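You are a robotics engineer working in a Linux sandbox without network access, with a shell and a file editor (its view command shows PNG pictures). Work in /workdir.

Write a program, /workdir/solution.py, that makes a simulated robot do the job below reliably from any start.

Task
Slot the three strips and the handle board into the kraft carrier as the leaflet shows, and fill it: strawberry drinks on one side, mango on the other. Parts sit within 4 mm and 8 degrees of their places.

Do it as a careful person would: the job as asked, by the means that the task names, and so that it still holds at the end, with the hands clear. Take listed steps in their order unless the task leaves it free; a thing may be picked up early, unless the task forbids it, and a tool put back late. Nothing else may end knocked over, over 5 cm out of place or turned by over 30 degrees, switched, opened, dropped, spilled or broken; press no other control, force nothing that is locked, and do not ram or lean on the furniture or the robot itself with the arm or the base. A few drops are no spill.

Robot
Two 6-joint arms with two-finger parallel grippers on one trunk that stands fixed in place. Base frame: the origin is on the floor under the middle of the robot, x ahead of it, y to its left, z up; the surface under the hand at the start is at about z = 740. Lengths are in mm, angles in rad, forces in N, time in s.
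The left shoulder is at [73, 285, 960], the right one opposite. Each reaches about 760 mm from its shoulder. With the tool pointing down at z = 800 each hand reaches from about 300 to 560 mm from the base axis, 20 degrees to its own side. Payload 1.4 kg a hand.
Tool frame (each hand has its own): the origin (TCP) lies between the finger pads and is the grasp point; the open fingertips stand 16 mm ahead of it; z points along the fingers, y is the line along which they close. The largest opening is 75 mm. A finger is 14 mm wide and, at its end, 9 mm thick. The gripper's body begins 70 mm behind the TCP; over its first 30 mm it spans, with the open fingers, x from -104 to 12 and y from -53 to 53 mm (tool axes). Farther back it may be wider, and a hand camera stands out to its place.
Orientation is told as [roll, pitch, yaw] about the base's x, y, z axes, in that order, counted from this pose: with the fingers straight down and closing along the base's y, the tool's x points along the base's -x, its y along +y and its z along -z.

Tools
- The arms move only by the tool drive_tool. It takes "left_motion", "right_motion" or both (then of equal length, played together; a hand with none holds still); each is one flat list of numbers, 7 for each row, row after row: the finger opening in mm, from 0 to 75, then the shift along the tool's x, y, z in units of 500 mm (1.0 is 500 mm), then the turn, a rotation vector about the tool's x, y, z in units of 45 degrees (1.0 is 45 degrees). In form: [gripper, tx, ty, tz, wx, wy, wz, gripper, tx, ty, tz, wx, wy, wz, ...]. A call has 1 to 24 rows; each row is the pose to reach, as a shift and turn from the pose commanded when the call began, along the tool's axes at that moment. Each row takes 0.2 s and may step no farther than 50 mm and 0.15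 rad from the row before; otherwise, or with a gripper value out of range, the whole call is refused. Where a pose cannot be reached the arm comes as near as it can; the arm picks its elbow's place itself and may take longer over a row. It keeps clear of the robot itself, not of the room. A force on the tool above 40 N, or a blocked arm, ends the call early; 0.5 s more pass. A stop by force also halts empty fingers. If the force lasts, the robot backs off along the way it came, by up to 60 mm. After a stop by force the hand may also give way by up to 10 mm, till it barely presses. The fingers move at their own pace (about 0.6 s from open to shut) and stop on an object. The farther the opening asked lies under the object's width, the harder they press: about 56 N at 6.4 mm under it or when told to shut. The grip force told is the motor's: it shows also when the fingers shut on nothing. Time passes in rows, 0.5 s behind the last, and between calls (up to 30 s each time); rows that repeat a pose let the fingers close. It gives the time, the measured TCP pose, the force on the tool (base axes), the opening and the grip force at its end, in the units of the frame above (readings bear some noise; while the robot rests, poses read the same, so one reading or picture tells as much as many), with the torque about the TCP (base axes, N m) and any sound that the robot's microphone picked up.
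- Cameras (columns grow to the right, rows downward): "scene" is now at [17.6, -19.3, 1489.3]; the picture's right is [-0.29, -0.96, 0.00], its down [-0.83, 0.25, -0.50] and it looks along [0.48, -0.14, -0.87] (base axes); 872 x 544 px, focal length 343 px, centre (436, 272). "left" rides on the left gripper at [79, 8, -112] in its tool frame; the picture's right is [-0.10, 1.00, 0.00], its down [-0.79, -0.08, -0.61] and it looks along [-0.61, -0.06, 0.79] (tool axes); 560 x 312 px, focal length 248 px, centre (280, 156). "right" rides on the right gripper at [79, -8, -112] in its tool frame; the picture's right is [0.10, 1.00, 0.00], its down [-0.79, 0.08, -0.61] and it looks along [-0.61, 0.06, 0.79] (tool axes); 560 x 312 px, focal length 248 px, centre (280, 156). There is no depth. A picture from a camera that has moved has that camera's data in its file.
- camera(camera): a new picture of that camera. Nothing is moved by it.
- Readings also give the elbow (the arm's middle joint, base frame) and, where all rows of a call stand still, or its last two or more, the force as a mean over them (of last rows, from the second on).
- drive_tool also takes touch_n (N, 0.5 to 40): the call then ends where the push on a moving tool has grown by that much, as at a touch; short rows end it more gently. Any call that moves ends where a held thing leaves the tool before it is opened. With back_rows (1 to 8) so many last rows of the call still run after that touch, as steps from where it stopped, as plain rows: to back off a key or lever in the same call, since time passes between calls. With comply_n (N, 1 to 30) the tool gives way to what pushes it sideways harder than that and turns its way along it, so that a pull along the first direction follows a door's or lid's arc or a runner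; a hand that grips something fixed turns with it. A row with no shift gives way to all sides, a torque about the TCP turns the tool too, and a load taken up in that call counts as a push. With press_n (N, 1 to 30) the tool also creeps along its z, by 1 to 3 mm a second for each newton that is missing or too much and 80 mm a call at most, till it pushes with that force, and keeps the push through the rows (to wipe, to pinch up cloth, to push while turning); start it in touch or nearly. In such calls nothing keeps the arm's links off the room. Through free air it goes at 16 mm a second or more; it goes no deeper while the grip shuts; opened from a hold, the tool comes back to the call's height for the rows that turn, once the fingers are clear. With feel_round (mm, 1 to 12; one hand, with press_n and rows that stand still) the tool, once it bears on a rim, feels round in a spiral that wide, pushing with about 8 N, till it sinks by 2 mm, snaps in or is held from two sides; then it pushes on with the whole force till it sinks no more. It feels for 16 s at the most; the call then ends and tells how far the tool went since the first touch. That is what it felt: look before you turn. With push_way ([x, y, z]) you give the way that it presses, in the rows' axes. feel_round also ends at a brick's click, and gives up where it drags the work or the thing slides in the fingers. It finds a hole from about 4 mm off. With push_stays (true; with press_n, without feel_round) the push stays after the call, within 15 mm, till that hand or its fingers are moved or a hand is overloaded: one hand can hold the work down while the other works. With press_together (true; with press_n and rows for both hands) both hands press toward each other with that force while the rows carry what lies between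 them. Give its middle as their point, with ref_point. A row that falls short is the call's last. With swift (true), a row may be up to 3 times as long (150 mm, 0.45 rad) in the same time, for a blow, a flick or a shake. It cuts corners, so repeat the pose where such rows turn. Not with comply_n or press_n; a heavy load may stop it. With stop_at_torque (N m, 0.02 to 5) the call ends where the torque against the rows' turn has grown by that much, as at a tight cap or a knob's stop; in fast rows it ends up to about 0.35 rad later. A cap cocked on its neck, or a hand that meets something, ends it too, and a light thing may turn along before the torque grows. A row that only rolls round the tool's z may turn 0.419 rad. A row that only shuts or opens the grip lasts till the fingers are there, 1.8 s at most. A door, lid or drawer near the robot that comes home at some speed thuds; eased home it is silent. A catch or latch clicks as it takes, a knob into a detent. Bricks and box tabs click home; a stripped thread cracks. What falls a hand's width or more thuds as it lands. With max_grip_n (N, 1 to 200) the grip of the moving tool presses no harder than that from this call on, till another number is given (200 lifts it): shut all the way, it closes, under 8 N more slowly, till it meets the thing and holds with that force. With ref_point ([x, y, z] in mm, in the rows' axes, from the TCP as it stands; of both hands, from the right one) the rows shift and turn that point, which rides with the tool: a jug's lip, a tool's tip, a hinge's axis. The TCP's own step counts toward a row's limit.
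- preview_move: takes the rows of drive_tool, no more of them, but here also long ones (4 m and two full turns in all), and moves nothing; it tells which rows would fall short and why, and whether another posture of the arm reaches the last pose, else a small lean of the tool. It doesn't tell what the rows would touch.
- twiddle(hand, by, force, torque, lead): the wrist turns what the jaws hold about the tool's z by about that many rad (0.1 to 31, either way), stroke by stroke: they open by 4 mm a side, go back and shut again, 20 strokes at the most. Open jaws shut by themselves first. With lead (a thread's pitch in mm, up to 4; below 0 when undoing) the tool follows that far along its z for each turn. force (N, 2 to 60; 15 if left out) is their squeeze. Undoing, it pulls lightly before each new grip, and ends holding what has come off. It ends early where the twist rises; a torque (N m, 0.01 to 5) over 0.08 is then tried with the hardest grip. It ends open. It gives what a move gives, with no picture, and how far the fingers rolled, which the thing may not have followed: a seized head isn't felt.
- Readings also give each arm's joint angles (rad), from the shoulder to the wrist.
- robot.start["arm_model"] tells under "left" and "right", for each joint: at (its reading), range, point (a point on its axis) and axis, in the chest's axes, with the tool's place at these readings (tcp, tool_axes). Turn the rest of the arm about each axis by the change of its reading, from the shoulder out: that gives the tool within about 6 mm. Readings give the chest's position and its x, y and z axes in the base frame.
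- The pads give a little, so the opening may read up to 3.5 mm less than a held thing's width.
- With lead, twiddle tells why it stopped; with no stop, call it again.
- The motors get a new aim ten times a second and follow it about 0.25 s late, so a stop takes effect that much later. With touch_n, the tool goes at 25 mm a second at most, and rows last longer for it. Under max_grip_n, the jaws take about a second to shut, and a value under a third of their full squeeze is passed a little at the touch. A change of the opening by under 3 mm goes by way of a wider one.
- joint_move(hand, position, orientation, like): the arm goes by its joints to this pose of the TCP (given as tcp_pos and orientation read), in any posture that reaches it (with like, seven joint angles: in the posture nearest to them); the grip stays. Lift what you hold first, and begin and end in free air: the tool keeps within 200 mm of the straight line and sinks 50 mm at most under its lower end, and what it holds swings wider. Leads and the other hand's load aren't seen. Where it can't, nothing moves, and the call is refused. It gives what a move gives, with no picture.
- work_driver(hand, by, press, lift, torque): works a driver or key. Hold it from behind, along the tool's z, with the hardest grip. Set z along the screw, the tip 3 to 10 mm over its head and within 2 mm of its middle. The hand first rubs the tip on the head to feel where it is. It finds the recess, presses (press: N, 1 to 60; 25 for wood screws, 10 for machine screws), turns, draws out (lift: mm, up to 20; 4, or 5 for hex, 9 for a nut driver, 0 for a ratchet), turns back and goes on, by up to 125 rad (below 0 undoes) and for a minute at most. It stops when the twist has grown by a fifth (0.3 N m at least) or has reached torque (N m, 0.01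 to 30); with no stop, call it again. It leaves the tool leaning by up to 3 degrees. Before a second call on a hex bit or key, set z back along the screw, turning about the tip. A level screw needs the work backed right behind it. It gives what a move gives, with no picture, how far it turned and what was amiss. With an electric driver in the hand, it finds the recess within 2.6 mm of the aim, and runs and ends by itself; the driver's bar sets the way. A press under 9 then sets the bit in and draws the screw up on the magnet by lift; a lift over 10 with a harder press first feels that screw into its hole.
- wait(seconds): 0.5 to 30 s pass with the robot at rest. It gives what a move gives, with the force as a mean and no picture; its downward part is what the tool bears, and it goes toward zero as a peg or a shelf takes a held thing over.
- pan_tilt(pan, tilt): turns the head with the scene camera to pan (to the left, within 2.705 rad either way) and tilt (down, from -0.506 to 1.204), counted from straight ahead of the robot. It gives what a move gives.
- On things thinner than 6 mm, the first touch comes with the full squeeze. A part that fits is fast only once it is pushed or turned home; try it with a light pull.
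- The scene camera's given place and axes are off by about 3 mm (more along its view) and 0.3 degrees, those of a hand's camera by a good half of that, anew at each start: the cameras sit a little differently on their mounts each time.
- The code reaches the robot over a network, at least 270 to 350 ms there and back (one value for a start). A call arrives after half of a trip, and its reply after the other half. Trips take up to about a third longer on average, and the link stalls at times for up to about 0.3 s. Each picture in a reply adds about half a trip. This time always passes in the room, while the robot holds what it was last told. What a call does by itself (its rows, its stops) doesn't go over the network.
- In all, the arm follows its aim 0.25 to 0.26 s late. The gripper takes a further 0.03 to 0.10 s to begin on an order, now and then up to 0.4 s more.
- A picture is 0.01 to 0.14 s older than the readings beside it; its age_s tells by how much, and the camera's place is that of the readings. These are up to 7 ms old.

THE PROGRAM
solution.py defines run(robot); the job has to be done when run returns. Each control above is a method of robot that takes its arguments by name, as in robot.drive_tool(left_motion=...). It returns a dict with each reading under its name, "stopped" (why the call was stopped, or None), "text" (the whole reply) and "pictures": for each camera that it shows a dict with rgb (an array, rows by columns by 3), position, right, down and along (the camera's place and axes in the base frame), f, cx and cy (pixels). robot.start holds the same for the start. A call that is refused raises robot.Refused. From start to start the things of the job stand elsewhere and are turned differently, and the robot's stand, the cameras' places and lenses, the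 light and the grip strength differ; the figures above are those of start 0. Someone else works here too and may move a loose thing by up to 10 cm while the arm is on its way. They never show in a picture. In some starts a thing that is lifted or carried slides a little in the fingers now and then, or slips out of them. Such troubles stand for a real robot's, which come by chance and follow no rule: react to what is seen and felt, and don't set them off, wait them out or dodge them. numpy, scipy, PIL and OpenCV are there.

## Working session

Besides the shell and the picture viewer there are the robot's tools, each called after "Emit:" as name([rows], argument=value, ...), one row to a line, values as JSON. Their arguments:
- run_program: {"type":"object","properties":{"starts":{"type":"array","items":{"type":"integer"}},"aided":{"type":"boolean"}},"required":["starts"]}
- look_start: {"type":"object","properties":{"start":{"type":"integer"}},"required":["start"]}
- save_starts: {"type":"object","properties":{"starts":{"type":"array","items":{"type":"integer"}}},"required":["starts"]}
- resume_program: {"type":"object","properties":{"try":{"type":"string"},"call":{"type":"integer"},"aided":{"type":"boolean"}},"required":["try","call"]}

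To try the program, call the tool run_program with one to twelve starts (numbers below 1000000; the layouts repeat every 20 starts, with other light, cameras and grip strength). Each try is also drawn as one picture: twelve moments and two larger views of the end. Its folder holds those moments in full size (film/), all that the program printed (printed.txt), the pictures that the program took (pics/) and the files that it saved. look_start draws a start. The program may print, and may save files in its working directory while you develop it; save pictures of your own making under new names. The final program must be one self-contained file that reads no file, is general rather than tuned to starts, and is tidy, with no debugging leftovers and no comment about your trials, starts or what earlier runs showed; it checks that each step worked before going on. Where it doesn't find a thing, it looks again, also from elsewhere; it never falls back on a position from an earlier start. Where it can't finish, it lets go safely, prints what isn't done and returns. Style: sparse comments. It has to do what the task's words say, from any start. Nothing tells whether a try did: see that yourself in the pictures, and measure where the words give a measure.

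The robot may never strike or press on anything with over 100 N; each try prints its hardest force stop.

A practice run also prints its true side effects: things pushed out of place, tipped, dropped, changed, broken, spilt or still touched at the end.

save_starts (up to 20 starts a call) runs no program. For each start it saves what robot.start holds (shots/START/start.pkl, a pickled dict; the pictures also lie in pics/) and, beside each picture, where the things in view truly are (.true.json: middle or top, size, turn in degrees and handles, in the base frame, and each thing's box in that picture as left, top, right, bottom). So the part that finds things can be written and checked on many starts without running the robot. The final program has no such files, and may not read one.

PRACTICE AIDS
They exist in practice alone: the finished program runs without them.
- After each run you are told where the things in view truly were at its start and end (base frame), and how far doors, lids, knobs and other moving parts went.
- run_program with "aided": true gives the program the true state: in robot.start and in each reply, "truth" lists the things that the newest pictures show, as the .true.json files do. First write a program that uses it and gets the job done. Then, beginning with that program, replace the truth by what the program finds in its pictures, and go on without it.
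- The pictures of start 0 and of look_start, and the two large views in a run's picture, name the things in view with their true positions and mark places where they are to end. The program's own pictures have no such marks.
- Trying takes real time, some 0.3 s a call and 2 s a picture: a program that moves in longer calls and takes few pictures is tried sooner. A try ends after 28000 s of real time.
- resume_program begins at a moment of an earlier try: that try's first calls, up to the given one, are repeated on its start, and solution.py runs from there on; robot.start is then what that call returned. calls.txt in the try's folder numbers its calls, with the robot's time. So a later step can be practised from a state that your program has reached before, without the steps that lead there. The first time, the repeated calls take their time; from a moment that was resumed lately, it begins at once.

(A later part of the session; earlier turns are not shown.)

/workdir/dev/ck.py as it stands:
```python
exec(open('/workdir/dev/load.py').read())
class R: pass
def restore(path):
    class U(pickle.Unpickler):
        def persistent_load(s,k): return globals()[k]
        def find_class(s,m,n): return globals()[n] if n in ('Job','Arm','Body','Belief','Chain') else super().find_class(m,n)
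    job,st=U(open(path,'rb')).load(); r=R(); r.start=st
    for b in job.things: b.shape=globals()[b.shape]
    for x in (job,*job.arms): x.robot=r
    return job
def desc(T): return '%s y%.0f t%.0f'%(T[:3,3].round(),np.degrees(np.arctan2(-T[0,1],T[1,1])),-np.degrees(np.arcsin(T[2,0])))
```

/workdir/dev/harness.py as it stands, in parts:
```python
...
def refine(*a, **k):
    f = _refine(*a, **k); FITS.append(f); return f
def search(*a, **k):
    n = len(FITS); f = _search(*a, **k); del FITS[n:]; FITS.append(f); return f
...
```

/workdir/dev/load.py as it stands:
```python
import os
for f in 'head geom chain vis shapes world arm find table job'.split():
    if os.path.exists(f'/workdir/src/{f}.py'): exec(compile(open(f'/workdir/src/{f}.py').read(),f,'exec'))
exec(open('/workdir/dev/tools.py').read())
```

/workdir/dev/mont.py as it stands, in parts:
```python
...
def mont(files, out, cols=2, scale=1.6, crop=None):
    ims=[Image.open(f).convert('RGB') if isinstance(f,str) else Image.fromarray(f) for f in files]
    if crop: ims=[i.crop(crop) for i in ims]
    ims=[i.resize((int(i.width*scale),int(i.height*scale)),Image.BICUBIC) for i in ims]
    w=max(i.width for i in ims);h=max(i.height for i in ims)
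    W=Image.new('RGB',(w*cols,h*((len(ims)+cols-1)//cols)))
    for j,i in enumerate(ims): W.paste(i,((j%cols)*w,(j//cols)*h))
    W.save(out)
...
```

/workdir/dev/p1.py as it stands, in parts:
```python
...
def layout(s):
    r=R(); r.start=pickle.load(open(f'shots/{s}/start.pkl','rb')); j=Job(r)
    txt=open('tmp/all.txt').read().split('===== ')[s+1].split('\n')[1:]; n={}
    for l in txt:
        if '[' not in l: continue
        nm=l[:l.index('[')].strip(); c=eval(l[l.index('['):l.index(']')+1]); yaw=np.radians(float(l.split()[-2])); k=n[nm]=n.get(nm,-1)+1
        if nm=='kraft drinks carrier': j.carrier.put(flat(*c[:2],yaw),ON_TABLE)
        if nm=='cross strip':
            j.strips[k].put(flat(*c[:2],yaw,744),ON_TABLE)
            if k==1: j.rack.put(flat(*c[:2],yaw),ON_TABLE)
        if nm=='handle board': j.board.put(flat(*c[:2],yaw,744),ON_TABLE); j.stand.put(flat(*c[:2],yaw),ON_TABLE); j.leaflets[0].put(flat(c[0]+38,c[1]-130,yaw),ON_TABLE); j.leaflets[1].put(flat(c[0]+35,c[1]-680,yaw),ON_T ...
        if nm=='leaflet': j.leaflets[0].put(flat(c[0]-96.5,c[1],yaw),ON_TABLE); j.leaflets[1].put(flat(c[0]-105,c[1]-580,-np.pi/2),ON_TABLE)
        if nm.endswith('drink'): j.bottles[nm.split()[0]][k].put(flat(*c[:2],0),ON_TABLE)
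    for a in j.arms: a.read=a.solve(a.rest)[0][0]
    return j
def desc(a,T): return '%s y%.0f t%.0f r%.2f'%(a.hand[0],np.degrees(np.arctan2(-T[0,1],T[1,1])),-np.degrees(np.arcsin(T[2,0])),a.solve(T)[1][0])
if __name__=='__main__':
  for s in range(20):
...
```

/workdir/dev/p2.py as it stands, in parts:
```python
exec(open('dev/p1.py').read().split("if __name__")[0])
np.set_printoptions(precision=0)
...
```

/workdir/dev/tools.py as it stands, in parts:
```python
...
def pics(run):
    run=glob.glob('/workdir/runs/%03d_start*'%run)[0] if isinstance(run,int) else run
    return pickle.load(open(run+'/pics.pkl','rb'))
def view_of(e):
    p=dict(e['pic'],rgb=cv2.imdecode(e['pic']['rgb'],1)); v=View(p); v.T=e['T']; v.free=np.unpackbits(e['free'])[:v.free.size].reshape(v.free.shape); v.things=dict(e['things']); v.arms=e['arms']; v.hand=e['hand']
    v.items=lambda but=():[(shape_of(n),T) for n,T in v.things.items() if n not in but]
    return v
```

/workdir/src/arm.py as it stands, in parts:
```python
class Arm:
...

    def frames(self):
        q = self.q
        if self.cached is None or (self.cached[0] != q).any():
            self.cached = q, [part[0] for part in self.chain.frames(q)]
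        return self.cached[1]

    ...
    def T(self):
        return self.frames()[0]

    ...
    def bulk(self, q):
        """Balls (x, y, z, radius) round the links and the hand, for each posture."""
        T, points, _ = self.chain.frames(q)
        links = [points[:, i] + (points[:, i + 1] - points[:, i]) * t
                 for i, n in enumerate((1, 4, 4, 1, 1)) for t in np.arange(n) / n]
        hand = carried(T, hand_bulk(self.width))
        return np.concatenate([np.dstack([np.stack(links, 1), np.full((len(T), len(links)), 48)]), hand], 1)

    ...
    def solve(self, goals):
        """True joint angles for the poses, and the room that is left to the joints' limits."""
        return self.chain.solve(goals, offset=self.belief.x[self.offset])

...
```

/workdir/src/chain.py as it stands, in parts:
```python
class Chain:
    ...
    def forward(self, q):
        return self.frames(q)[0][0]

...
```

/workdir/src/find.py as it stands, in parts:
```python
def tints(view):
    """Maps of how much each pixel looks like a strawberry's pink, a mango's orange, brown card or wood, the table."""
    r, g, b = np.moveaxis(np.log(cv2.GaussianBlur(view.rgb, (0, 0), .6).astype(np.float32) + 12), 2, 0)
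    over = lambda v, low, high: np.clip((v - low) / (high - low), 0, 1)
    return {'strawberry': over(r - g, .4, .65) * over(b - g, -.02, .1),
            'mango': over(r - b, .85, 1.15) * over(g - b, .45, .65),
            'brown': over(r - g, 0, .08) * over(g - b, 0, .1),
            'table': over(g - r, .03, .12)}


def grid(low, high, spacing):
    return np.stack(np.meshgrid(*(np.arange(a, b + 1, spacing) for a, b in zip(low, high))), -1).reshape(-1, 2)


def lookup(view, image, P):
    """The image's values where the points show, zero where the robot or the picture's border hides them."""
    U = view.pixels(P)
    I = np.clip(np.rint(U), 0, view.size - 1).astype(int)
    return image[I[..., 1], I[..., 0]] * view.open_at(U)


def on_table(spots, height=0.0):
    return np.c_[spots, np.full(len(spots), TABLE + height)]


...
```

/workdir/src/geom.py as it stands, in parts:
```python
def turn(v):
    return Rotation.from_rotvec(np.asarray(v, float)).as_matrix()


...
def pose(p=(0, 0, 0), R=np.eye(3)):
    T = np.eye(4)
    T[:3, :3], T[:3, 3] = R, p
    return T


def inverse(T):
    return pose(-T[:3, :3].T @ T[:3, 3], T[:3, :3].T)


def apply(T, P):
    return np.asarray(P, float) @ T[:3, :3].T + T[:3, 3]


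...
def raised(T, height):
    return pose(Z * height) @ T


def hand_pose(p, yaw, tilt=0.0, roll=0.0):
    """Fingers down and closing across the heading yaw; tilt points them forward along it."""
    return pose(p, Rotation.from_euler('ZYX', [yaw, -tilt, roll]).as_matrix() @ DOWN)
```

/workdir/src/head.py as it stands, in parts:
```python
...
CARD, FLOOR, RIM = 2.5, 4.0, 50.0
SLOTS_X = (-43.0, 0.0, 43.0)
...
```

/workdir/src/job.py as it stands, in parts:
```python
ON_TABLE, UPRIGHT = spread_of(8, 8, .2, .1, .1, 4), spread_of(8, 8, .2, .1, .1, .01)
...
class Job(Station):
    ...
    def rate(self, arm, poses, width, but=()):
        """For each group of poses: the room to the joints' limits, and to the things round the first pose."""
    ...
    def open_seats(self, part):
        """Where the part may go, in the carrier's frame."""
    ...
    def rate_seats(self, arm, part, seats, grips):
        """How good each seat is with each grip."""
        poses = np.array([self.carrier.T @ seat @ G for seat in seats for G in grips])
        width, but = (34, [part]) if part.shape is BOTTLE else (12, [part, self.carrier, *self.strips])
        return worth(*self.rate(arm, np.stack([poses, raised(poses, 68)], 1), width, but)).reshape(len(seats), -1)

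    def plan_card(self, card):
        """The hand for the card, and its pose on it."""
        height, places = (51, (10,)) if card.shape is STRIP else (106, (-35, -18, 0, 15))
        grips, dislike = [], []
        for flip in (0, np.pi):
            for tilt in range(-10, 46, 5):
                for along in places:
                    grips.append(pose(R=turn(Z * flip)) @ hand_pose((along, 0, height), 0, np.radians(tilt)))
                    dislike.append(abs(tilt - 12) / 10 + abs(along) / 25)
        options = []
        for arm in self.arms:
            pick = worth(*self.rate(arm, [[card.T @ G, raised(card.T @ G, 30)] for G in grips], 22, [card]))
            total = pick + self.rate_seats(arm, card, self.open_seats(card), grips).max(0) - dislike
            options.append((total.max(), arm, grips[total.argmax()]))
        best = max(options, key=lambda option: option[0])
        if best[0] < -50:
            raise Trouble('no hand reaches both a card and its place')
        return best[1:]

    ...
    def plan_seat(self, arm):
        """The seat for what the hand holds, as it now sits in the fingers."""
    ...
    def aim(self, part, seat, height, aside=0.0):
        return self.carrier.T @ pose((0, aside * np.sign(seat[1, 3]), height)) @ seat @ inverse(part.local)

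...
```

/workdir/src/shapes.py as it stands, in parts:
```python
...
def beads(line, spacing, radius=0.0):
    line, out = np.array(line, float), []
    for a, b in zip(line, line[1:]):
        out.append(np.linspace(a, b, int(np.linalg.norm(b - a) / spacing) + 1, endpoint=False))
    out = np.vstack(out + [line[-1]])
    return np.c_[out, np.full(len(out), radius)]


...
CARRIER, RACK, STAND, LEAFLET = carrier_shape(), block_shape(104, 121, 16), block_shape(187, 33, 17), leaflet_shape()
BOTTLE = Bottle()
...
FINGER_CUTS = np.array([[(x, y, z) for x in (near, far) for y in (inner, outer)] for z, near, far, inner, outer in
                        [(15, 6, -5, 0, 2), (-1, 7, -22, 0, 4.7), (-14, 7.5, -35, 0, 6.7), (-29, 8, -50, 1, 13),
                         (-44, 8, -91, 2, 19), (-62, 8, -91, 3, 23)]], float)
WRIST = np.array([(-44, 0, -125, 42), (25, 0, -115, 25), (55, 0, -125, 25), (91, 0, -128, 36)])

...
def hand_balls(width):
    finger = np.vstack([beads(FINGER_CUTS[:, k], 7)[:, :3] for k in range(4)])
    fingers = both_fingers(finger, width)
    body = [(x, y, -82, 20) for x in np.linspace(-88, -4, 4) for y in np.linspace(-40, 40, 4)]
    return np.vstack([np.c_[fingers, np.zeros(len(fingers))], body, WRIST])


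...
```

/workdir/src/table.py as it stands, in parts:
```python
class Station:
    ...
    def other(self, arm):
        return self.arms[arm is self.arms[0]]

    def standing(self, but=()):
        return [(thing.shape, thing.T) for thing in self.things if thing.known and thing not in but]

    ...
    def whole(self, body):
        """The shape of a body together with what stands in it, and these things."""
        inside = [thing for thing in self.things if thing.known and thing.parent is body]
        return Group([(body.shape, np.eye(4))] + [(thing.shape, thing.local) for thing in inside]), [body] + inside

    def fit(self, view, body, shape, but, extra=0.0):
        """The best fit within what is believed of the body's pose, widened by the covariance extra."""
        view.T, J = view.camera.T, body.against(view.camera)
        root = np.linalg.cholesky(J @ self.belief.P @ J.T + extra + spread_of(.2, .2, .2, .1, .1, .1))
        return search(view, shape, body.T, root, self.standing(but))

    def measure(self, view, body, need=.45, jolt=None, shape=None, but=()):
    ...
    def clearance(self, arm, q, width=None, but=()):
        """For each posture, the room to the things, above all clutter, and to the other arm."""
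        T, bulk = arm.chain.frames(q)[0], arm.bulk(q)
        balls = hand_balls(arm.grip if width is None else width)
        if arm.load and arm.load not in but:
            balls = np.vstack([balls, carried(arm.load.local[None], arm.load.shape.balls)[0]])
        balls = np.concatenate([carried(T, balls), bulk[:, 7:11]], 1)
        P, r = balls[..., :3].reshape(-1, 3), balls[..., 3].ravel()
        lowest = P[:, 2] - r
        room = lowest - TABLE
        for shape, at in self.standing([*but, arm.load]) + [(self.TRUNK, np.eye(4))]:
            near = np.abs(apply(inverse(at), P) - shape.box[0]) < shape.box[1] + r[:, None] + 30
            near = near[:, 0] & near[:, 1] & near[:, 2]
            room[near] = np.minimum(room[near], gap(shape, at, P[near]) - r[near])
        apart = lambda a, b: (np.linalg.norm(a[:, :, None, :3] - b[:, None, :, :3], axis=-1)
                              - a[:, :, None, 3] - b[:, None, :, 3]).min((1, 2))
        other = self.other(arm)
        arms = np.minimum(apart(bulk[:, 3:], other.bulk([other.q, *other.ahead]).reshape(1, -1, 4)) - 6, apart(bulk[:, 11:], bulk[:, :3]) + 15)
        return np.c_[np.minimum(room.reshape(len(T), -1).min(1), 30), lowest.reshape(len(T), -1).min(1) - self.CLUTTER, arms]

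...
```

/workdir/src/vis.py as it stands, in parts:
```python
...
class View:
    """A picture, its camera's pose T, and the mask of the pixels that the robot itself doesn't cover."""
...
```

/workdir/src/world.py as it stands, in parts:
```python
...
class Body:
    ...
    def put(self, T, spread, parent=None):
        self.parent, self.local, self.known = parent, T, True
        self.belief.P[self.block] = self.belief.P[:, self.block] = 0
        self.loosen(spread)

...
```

View /workdir/tmp/a.png

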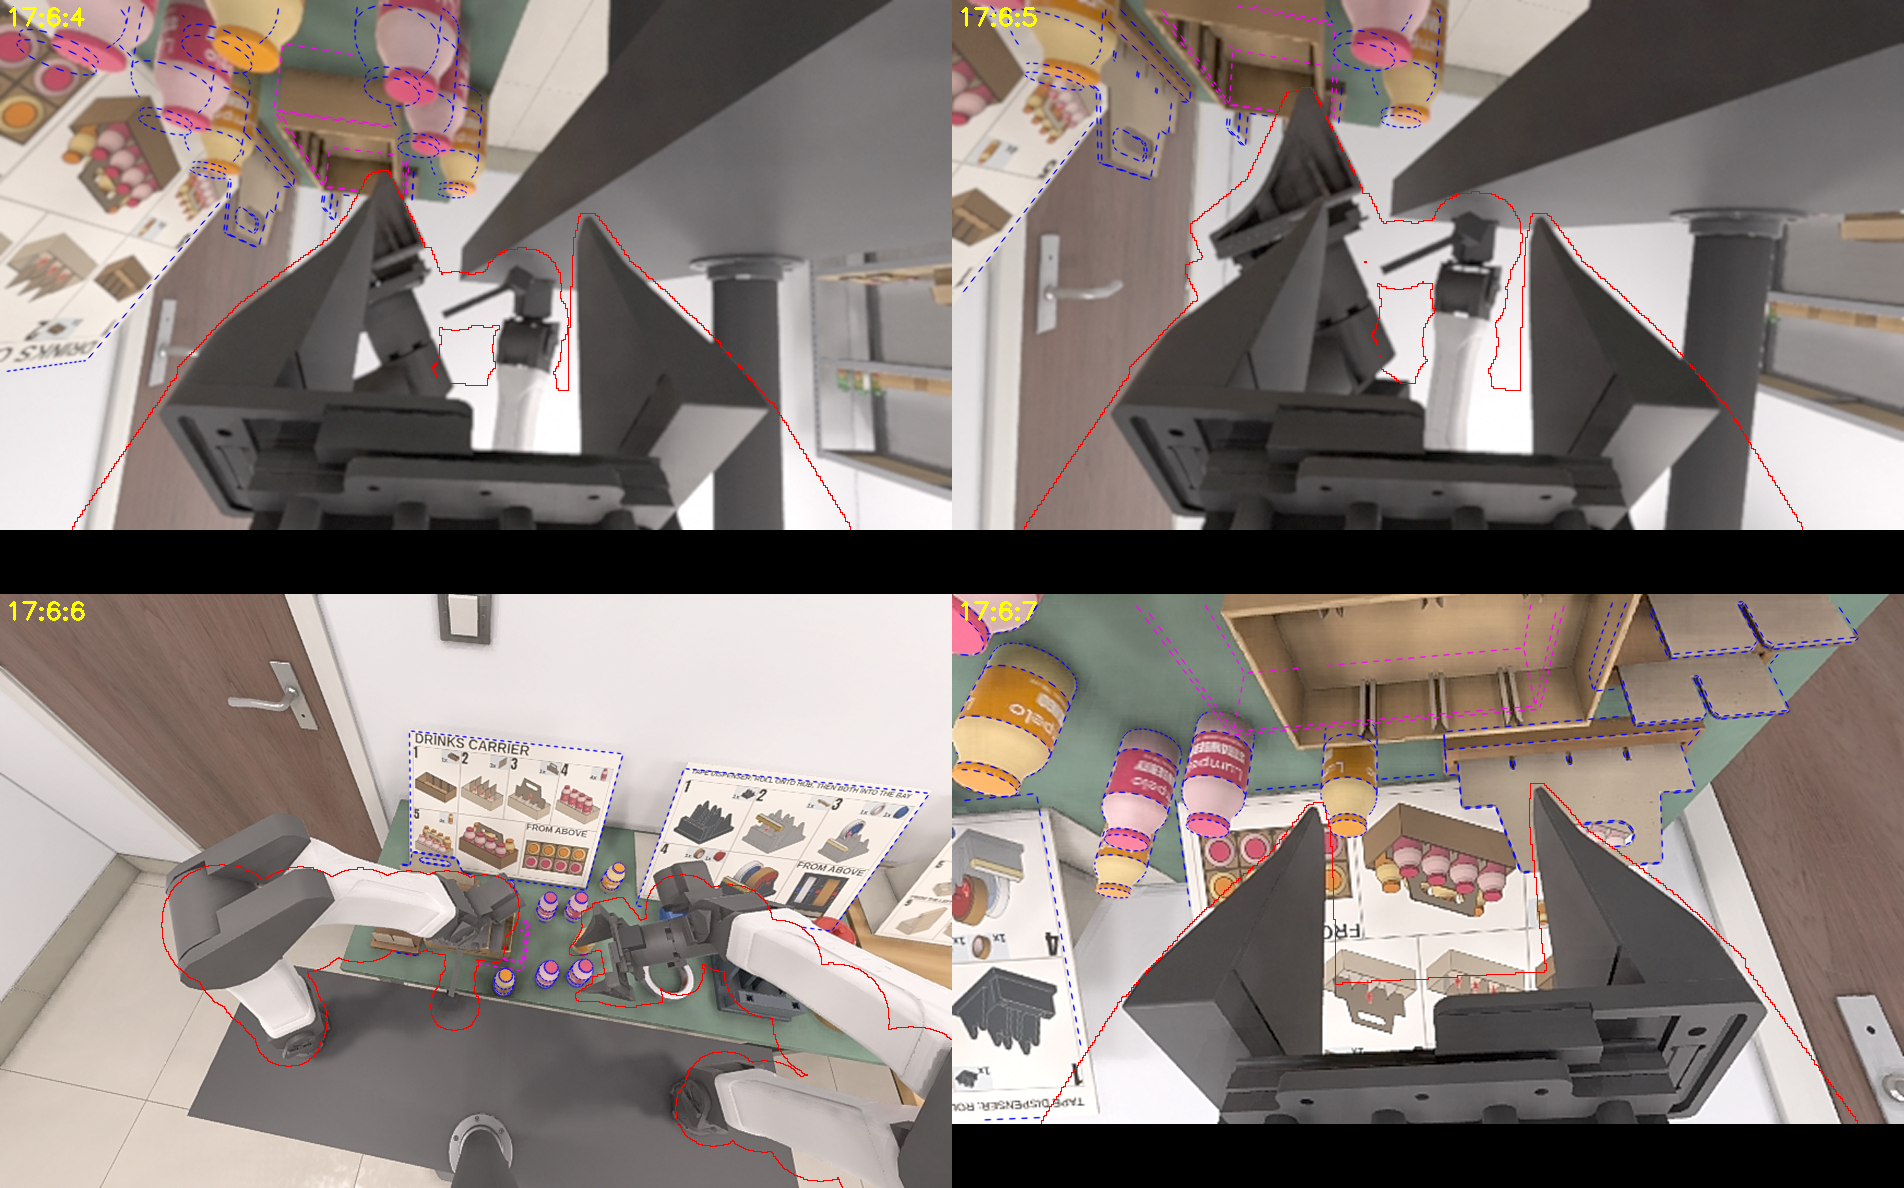

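```bash
cd /workdir && cat > dev/q2.py <<'EOF'
exec(open('/workdir/dev/ck.py').read())
import re
apart=lambda a,b:(np.linalg.norm(a[:,None,:3]-b[None,:,:3],axis=-1)-a[:,None,3]-b[None,:,3])
for run in sys.argv[1:]:
  for d in sorted(glob.glob('/workdir/runs/%s*'%run)):
    if not glob.glob(d+'/state*.pkl'): continue
    j=restore(sorted(glob.glob(d+'/state*.pkl'))[0]); J=pickle.load(open(d+'/joints.pkl','rb')); A=dict(zip(('left','right'),j.arms))
    bad={int(m) for m in re.findall(r'!! (\d+) .*other arm',open(d+'/trace.txt').read())}
    cur={}; ok=[]
    for e in J:
        cur[e['hand']]=e
        if len(cur)<2: continue
        for a in j.arms: a.width=40
        D=apart(*[A[h].bulk(cur[h]['read1'])[0][3:] for h in A]); Dt=apart(*[A[h].bulk(cur[h]['q1'])[0][3:] for h in A])
        if e['call'] in bad: print(d[-10:],e['call'],e['hand'],'read %.0f true %.0f'%(D.min(),Dt.min()),np.array(np.unravel_index(D.argmin(),D.shape))+3)
        else: ok.append((round(D.min()),tuple(np.array(np.unravel_index(D.argmin(),D.shape))+3)))
    print(d[-10:],'closest ok',[(a,int(b[0]),int(b[1])) for a,b in sorted(set(ok))[:4]])
EOF
python dev/q2.py 015; grep '!!' runs/015_start4/trace.txt | cut -c1-260 | head -4
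```

```text
015_start0 closest ok [(32, 11, 12), (35, 10, 12), (40, 10, 12), (41, 10, 12)]
015_start4 31 right read 29 true 43 [11 10]
015_start4 32 right read 29 true 43 [11 10]
015_start4 42 right read 30 true 45 [11 10]
015_start4 43 right read 30 true 45 [11 10]
015_start4 44 right read 30 true 45 [11 10]
015_start4 85 right read 16 true 25 [13 20]
015_start4 136 left read 32 true 42 [ 9 10]
015_start4 139 left read 33 true 42 [ 9 10]
015_start4 140 left read 32 true 42 [ 9 10]
015_start4 146 left read 33 true 42 [ 9 10]
015_start4 147 left read 33 true 42 [ 9 10]
015_start4 151 left read 33 true 42 [ 9 10]
015_start4 154 left read 33 true 42 [ 9 10]
015_start4 157 left read 33 true 42 [ 9 10]
015_start4 158 left read 33 true 42 [ 9 10]
015_start4 162 left read 34 true 42 [ 9 10]
015_start4 165 left read 33 true 43 [ 9 10]
015_start4 166 left read 33 true 43 [ 9 10]
015_start4 170 left read 33 true 43 [ 9 10]
015_start4 173 left read 33 true 43 [ 9 10]
015_start4 176 left read 33 true 43 [ 9 10]
015_start4 179 left read 33 true 43 [ 9 10]
015_start4 182 left read 33 true 43 [ 9 10]
015_start4 183 left read 33 true 43 [ 9 10]
015_start4 184 left read 33 true 43 [ 9 10]
015_start4 189 right read 32 true 39 [13 19]
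015_start4 closest ok [(4, 13, 11), (17, 11, 12), (22, 11, 11), (23, 11, 11)]
015_start6 closest ok [(29, 10, 12), (30, 10, 12), (31, 10, 12), (31, 11, 12)]
015_start7 closest ok [(11, 13, 12), (18, 10, 12), (19, 10, 12), (20, 10, 12)]
015_start8 closest ok [(26, 11, 24), (27, 11, 24), (28, 11, 24), (30, 11, 24)]
015_start9 closest ok [(15, 12, 24), (16, 12, 24), (18, 12, 24), (24, 17, 24)]
   !! 31 None ['right hand out of reach, approached as far as the arm can: row 3 (row 3: the arm would meet the other arm; short by 5.0 mm and 0.0 rad)']
   !! 32 None ['right hand out of reach, approached as far as the arm can: row 1 (row 1: the arm would meet the other arm; short by 13.0 mm and 0.017 rad)']
   !! 42 None ['right hand out of reach, approached as far as the arm can: row 2 (row 2: the arm would meet the other arm; short by 6.0 mm and 0.017 rad)']
   !! 43 None ['right hand out of reach, approached as far as the arm can: row 1 (row 1: the arm would meet the other arm; short by 10.0 mm and 0.017 rad)']
```

```bash
cd /workdir && cat > dev/p3.py <<'EOF'
exec(open('dev/p1.py').read().split("if __name__")[0])
np.set_printoptions(precision=2,linewidth=200)
j=layout(19); c=j.board
for k,(s,x) in enumerate(zip(j.strips,SLOTS_X)): s.put(pose((x,0,FLOOR),turn(Z*np.pi/2)),ON_TABLE,j.carrier)
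for arm in j.arms:
  for flip in (0,np.pi):
    for along,h in ((-35,106),(0,106),(35,106),(-52,90),(-70,52)):
        G=[pose(R=turn(Z*flip))@hand_pose((along,0,h),0,np.radians(t)) for t in range(0,91,10)]
        r,f=j.rate(arm,[[c.T@g,raised(c.T@g,30)] for g in G],22,[c]); s=j.rate_seats(arm,c,j.open_seats(c),G).max(0)
        if (r>-.5).any(): print(arm.hand,flip,along,h,'\n',r,'\n',f,'\n',s)
import re
print([ (s,l.split('[')[1][:14]) for s,b in enumerate(open('tmp/all.txt').read().split('===== ')[1:]) for l in b.split('\n') if 'handle' in l])
EOF
python dev/p3.py
```

```text
left 0 -35 106 
 [-1.   -1.   -1.   -1.   -1.   -1.    0.09  0.17  0.15  0.  ] 
 [ -9.    -9.    -9.    -9.    -9.    -9.    30.    30.     6.61 -17.  ] 
 [-99.     4.72   9.     9.     9.     9.     9.     9.   -99.   -99.  ]
left 0 0 106 
 [-1.   -1.   -1.   -1.   -1.   -1.    0.12  0.22  0.18  0.07] 
 [ -9.    -9.    -9.    -9.    -9.    -9.    30.    30.     6.61 -17.  ] 
 [-99.   -99.     6.68   9.     9.     9.     9.     9.   -99.   -99.  ]
left 0 35 106 
 [-1.   -1.   -1.   -1.   -1.   -1.    0.11  0.25  0.22  0.13] 
 [ -9.    -9.    -9.    -9.    -9.    -9.    30.    20.15  -7.12 -34.  ] 
 [-99.  -99.  -99.    8.5   9.    9.    9.    9.    7.  -99. ]
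left 0 -52 90 
 [-1.   -1.   -1.   -1.   -1.    0.01  0.1   0.14  0.14 -1.  ] 
 [-9.   -9.   -9.   -9.   -9.   30.   30.   16.27 -9.39 -9.  ] 
 [-99.     8.85   9.     9.     9.     9.     9.   -99.   -99.   -99.  ]
left 0 -70 52 
 [-1.   -1.   -1.   -1.    0.04  0.1   0.13  0.13  0.04 -1.  ] 
 [ -9.    -9.    -9.    -9.    23.65  24.76   5.19 -21.73 -47.39  -9.  ] 
 [  8.74   9.     9.     9.     9.     9.   -99.   -99.   -99.   -99.  ]
right 3.141592653589793 -35 106 
 [-1.   -1.   -1.   -1.   -1.   -1.   -1.    0.19  0.32  0.29] 
 [ -9.    -9.    -9.    -9.    -9.    -9.    -9.   -30.7  -24.89 -17.  ] 
 [  8.93   9.     9.     9.     9.     9.   -99.   -99.   -99.   -99.  ]
right 3.141592653589793 0 106 
 [-1.   -1.   -1.   -1.   -1.   -1.   -1.    0.1   0.27  0.3 ] 
 [ -9.    -9.    -9.    -9.    -9.    -9.    -9.   -23.11 -33.05 -36.  ] 
 [  6.61   9.     9.     9.     9.     8.96 -99.   -99.   -99.   -99.  ]
right 3.141592653589793 35 106 
 [-1.   -1.   -1.   -1.   -1.   -1.   -1.   -1.    0.18  0.22] 
 [ -9.  -9.  -9.  -9.  -9.  -9.  -9.  -9. -36. -34.] 
 [  4.74   9.     9.     9.     9.     9.   -99.   -99.   -99.   -99.  ]
right 3.141592653589793 -52 90 
 [-1.   -1.   -1.   -1.   -1.   -1.    0.01  0.22  0.32  0.26] 
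 [ -9.    -9.    -9.    -9.    -9.    -9.   -29.06 -36.   -35.63 -33.  ] 
 [  9.     9.     9.     9.     9.     5.91 -99.   -99.   -99.   -99.  ]
right 3.141592653589793 -70 52 
 [-1.   -1.   -1.   -1.   -1.   -1.    0.13  0.26  0.3   0.23] 
 [ -9.    -9.    -9.    -9.    -9.    -9.   -23.91 -27.79 -47.39 -71.  ] 
 [  9.   9.   9.   9. -99. -99. -99. -99. -99. -99.]
[(0, '537.0, 80.0, 7'), (1, '437.0, 130.0, '), (2, '537.0, 180.0, '), (3, '437.0, 180.0, '), (4, '487.0, 30.0, 7'), (5, '537.0, 30.0, 7'), (6, '437.0, 180.0, '), (7, '437.0, 80.0, 7'), (8, '537.0, 130.0, '), (9, '487.0, 130.0, '), (10, '437.0, 30.0, 7'), (11, '537.0, 130.0, '), (12, '437.0, 30.0, 7'), (13, '487.0, 80.0, 7'), (14, '437.0, 30.0, 7'), (15, '437.0, 30.0, 7'), (16, '537.0, 180.0, '), (17, '487.0, 180.0, '), (18, '437.0, 80.0, 7'), (19, '587.0, 80.0, 7')]
```

```bash
cd /workdir && python - <<'EOF'
exec(open('/workdir/dev/load.py').read())
P=pics('/workdir/runs/015_start9'); v=view_of(P[91]); im=cv2.resize(v.rgb[200:440,230:700],None,fx=3,fy=3,interpolation=cv2.INTER_CUBIC)
t=tints(v); m=np.dstack([t['mango'],t['table'],t['strawberry']])[200:440,230:700]
mont([im,cv2.resize((m*255).astype(np.uint8),None,fx=3,fy=3)],'tmp/a.png',1,1)
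print([ (t['name'][:6],t['centre'],t['yaw'],t['tilt']) for t in P[91]['truth'] if 'mango' in t['name']])
J=pickle.load(open('runs/015_start9/joints.pkl','rb')); e=[e for e in J if e['call']==325][0]
exec(open('/workdir/dev/ck.py').read()); j=restore('runs/015_start9/state324.pkl'); a=j.arms[1]
print(a.chain.forward(e['q0'])[:3,3],a.chain.forward(e['q1'])[:3,3],a.chain.forward(e['path'][-1])[:3,3],len(e['sent']))
EOF
```

```text
[('mango ', [398.0, -56.0, 786.0], -94.0, 0), ('mango ', [398.0, 32.0, 786.0], -80.0, 0), ('mango ', [479.0, -197.0, 759.0], 91.0, 90), ('mango ', [398.0, 76.0, 786.0], 98.0, 0)]
[ 362.89 -255.76  898.38] [ 427.79 -117.99  945.93] [402.7  -13.78 920.38] 20
```

View /workdir/tmp/a.png

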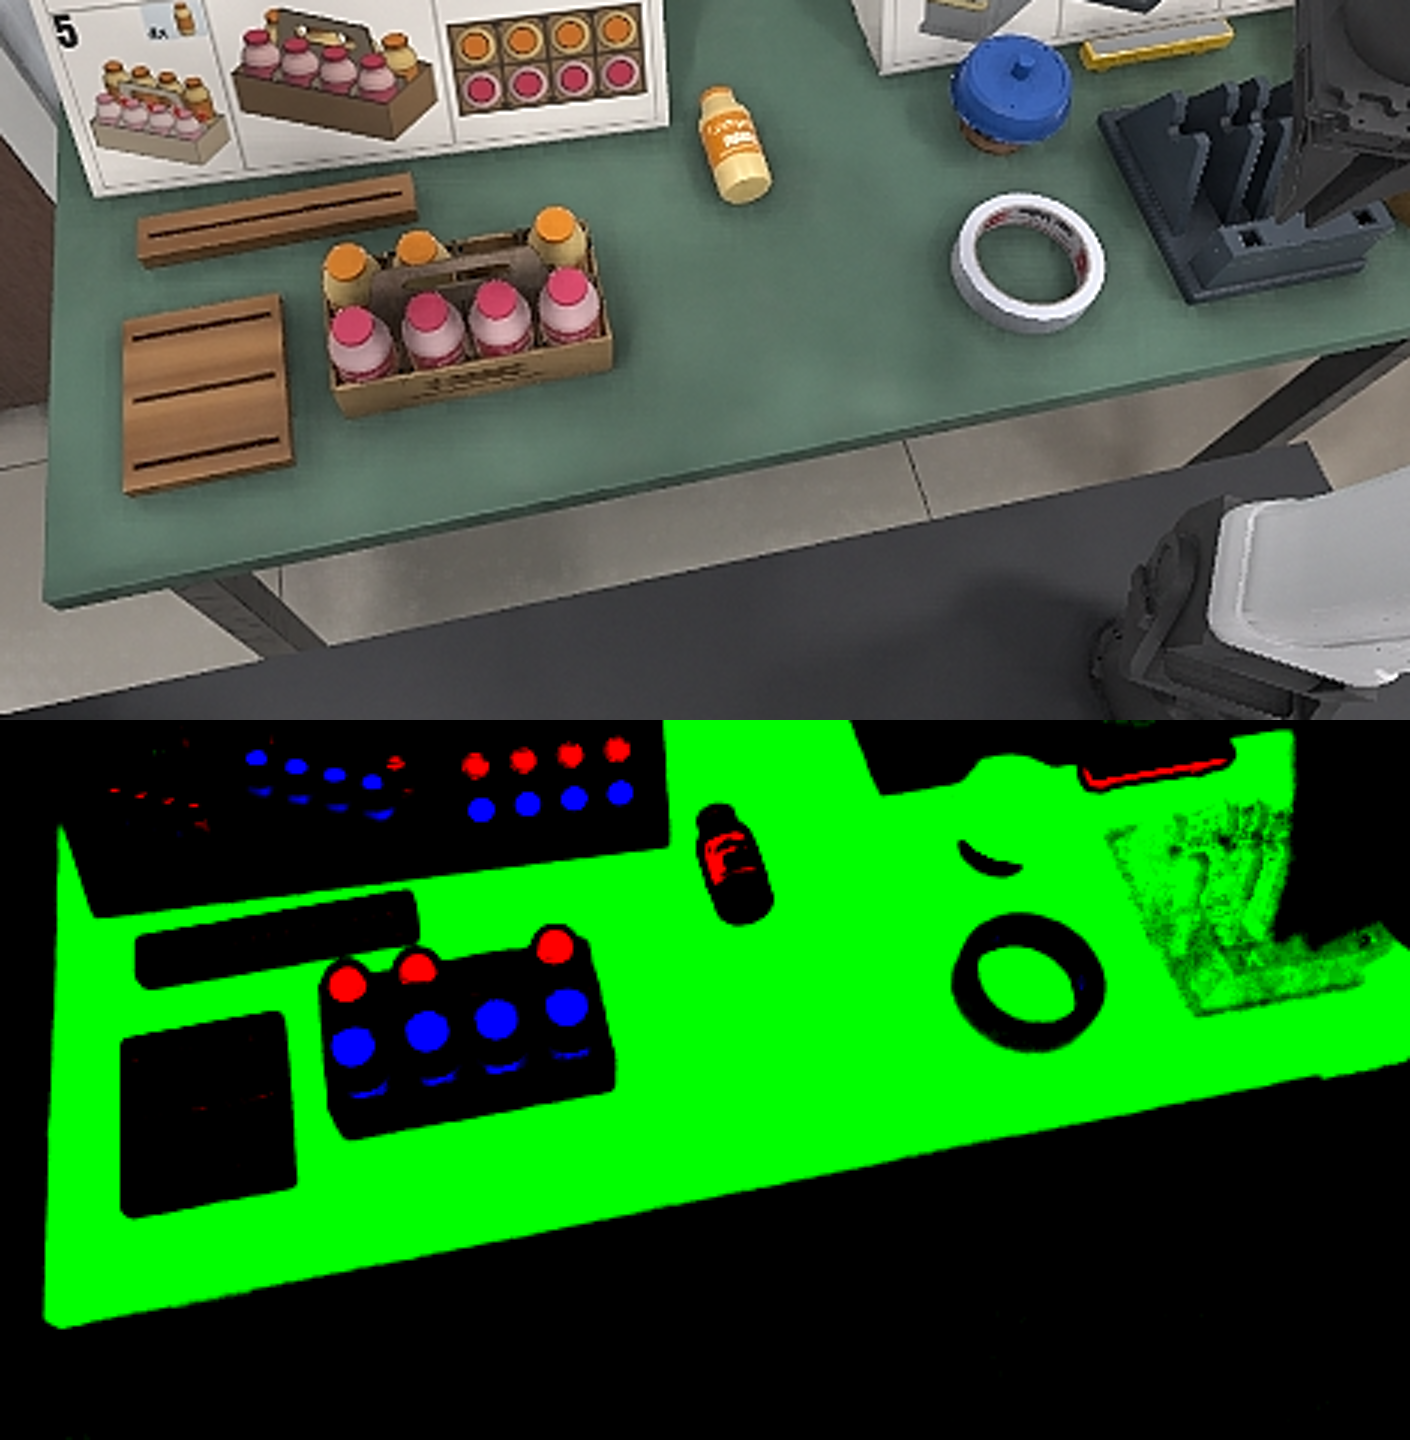

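```bash
cd /workdir && cat > dev/q3.py <<'EOF'
exec(open('/workdir/dev/ck.py').read())
import re
np.set_printoptions(precision=1)
for run in sys.argv[1:]:
  for d in sorted(glob.glob('/workdir/runs/%s*'%run)):
    S=sorted(glob.glob(d+'/state*.pkl'),key=lambda s:int(re.findall(r'state(\d+)',s)[0])); txt=open(d+'/trace.txt').read()
    for s in S:
        try: j=restore(s)
        except Exception as e: continue
        for a in j.arms:
            if a.load and a.load.shape is BOTTLE:
                seat=j.plan_seat(a)
                if seat is None or abs(seat[0,3])>30: continue
                T=j.aim(a.load,seat,0); B=inverse(j.board.T)@T; n=re.findall(r'state(\d+)',s)[0]
                part=txt.split('CHECKPOINT %s '%n)[1].split('CHECKPOINT')[0]
                offs=re.findall(r'err \[(.*?)\].*?F \[(.*?)\].*\n   off \[\S+ \S+ (\S+)',part)
                if not offs: continue
                edge=apply(inverse(B),np.c_[np.linspace(-52,52,209),np.full(209,np.sign(B[1,3])*1.25),np.full(209,108)])
                k=np.abs(np.abs(edge[:,1])-14).argsort()[:6]; k=k[np.argmax(edge[k,0])]
                print(d[-10:],n,a.hand[0],seat[:2,3],desc(T)[-10:],'clear',j.clearance(a,a.solve(T)[0],24,but=[a.load])[0,0].round(1),'edge',edge[k],'z',offs[-1][2],'F',offs[-1][1])
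EOF
python dev/q3.py 014 015
```

```text
014_start2 199 r [-21.5 -22. ] 3.] y5 t35 clear 10.6 edge [-34.3 -14.6   1.8] z 0.83 F -1.5, -0.2, 2.4
014_start2 225 r [ 21.5 -22. ] 3.] y0 t35 clear 11.1 edge [-34.8  14.6   2.1] z 0.91 F -1.1, 0.8, 4.5
014_start2 281 l [-21.5  22. ] 34.] y3 t7 clear 6.3 edge [ 14.2 -14.3 -19.3] z -0.58 F -0.4, 0.4, 0.1
015_start0 195 r [-21.5 -22. ] .] y11 t42 clear 12.4 edge [-34.9 -14.6   4.6] z -0.48 F 0.4, 0.3, 0.7
015_start0 217 r [ 21.5 -22. ] 3.] y1 t35 clear 11.6 edge [-35.8 -14.7   1.6] z 0.29 F 0.0, -1.2, 2.2
015_start0 292 r [21.5 22. ] 33.] y1 t7 clear 6.7 edge [ 14.9 -14.6 -21.1] z -0.94 F -0.2, 1.3, 1.1
015_start0 313 r [-21.5  22. ] 34.] y1 t7 clear 7.9 edge [ 15.9 -14.4 -21. ] z -0.36 F 0.9, 1.6, 1.9
015_start4 318 r [-21.5 -22. ] .] y134 t0 clear 12.3 edge [ 20.2  14.4 -19.5] z 0.46 F 0.3, 0.8, -1.8
015_start4 346 r [ 21.5 -22. ] .] y134 t0 clear 11.9 edge [ 19.9  14.7 -19.4] z -0.22 F -0.9, -0.2, -0.9
015_start4 415 r [21.5 22. ] .] y-46 t0 clear 10.3 edge [ 18.2  14.3 -20.1] z -0.56 F -0.7, -0.4, 0.2
015_start4 442 r [-21.5  22. ] .] y-45 t0 clear 10.9 edge [ 18.8  14.3 -19.8] z -1.09 F -0.2, 0.0, -0.2
015_start6 188 l [-21.5 -22. ] .] y-0 t28 clear 4.8 edge [-32.6 -14.7  -5.2] z 7.74 F -1.6, 0.5, 6.1
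015_start6 244 l [-21.5 -22. ] .] y-0 t27 clear 3.9 edge [-32.1 -14.3  -6. ] z 6.60 F -2.4, 1.4, 7.1
015_start8 200 l [ 21.5 -22. ] ] y-32 t42 clear 11.8 edge [-35.6  14.6   4. ] z 0.20 F -0.3, -0.8, 0.8
015_start8 225 r [-21.5 -22. ] ] y-16 t34 clear 8.9 edge [-33.5  14.5  -0. ] z 0.33 F 0.4, 0.4, 0.4
015_start8 317 r [21.5 22. ] ] y-16 t14 clear 3.2 edge [ 11.4  14.5 -20.9] z 0.33 F 0.3, -0.2, 0.0
015_start9 185 r [ 21.5 -22. ] .] y-5 t35 clear 8.0 edge [-33.5  14.3  -1.1] z 1.58 F -0.3, 1.4, 0.2
015_start9 212 l [-21.5 -22. ] .] y-4 t35 clear 7.1 edge [-33.8  14.6  -0. ] z 0.42 F 0.0, -0.7, -0.4
015_start9 301 r [-21.5  22. ] 33.] y0 t7 clear 7.8 edge [ 15.6 -14.5 -21.1] z -0.19 F -0.1, 0.0, 1.8
```

```bash
cd /workdir && cp -r src old/src_c && python - <<'EOF'
import re
def sub(f,a,b):
    s=open(f).read(); assert s.count(a)==1,(f,a,s.count(a)); open(f,'w').write(s.replace(a,b))
S='src/shapes.py'
sub(S,"""    finger = np.vstack([beads(FINGER_CUTS[:, k], 7)[:, :3] for k in range(4)])
""","""    stout = FINGER_CUTS.copy()
    stout[1:4, 2:, 0] -= 8
    stout[0, 1::2, 1] += 2
    finger = np.vstack([beads(stout[:, k], 6)[:, :3] for k in range(4)])
""")
sub(S,"(91, 0, -128, 36)","(91, 0, -128, 30)")
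T='src/table.py'
sub(T,"""        arms = np.minimum(apart(bulk[:, 3:], other.bulk([other.q, *other.ahead]).reshape(1, -1, 4)) - 6, apart(bulk[:, 11:], bulk[:, :3]) + 15)
""","""        mine, others = arm.bulk(arm.as_read(q)), other.bulk(other.as_read([other.q, *other.ahead])).reshape(1, -1, 4)
        arms = np.minimum(apart(mine[:, 3:], others) - 22, apart(mine[:, 11:], mine[:, :3]) + 15)
""")
sub('src/arm.py',"""    def frames(self):
""","""    def as_read(self, q):
        return np.asarray(q) - self.belief.x[self.offset]

    def frames(self):
""")
sub(T,"""        return search(view, shape, body.T, root, self.standing(but))
""","""        fit = search(view, shape, body.T, root, self.standing(but))
        if body.shape is CARRIER and shape is not CARRIER and fit.share < .7:
            # Edges of card against card are faint, so the carrier's own outline may speak for the whole.
            own = refine(view, CARRIER, fit.T, fit.T, root / 10, self.standing([body]), (2,))
            if own.count >= 15:
                fit.share = np.clip(own.share, fit.share, fit.share + .13)
        return fit
""")
sub('src/find.py',"'table': over(g - r, .03, .12)}","'table': over(g - r, .03, .12) * over(g - b, -.14, -.06)}")
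J='src/job.py'
sub(J,"range(-10, 46, 5)","range(-10, 71, 5)")
EOF
cat > dev/q4.py <<'EOF'
exec(open('/workdir/dev/load.py').read())
for s in range(20):
    st=pickle.load(open(f'/workdir/shots/{s}/start.pkl','rb')); v=View(st['pictures']['scene'])
    r,g,b=np.moveaxis(np.log(cv2.GaussianBlur(v.rgb,(0,0),.6).astype(np.float32)+12),2,0)
    P=on_table(grid((230,-550),(450,100),5)); gr=lookup(v,g-r,P); gb=lookup(v,g-b,P); k=gr>.1
    print(s,np.percentile(gr[k],[5,50]),np.percentile(gb[k],[1,3,10,50,90]),end=' | ' if s%2==0 else '\n')
EOF
python dev/q4.py
```

```text
0 [0.11 0.13] [0.13 0.14 0.15 0.16 0.17] | 1 [0.12 0.15] [-0.54 -0.5   0.1   0.13  0.15]
2 [0.12 0.18] [-0.1  -0.04  0.12  0.14  0.16] | 3 [0.11 0.17] [-0.55 -0.51 -0.1   0.12  0.14]
4 [0.14 0.19] [0.02 0.05 0.07 0.09 0.11] | 5 [0.11 0.13] [0.1  0.1  0.11 0.12 0.14]
6 [0.1  0.13] [-0.52 -0.49  0.1   0.15  0.16] | 7 [0.14 0.2 ] [-0.53 -0.5   0.05  0.13  0.15]
8 [0.12 0.18] [-0.08 -0.03  0.12  0.14  0.15] | 9 [0.12 0.18] [-0.13 -0.1   0.08  0.11  0.13]
10 [0.13 0.17] [-0.47  0.08  0.12  0.14  0.16] | 11 [0.12 0.22] [-0.15 -0.12 -0.05  0.1   0.11]
12 [0.11 0.13] [-0.45  0.14  0.16  0.18  0.2 ] | 13 [0.13 0.22] [-0.11 -0.03  0.06  0.09  0.11]
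14 [0.12 0.17] [-0.53 -0.51  0.11  0.13  0.16] | 15 [0.13 0.21] [-0.55 -0.39  0.06  0.09  0.12]
16 [0.12 0.21] [-0.18 -0.15 -0.12  0.08  0.1 ] | 17 [0.11 0.19] [-0.12 -0.1  -0.06  0.14  0.15]
18 [0.11 0.14] [0.   0.12 0.14 0.16 0.18] | 19 [0.14 0.23] [-0.13 -0.03  0.06  0.08  0.09]
```

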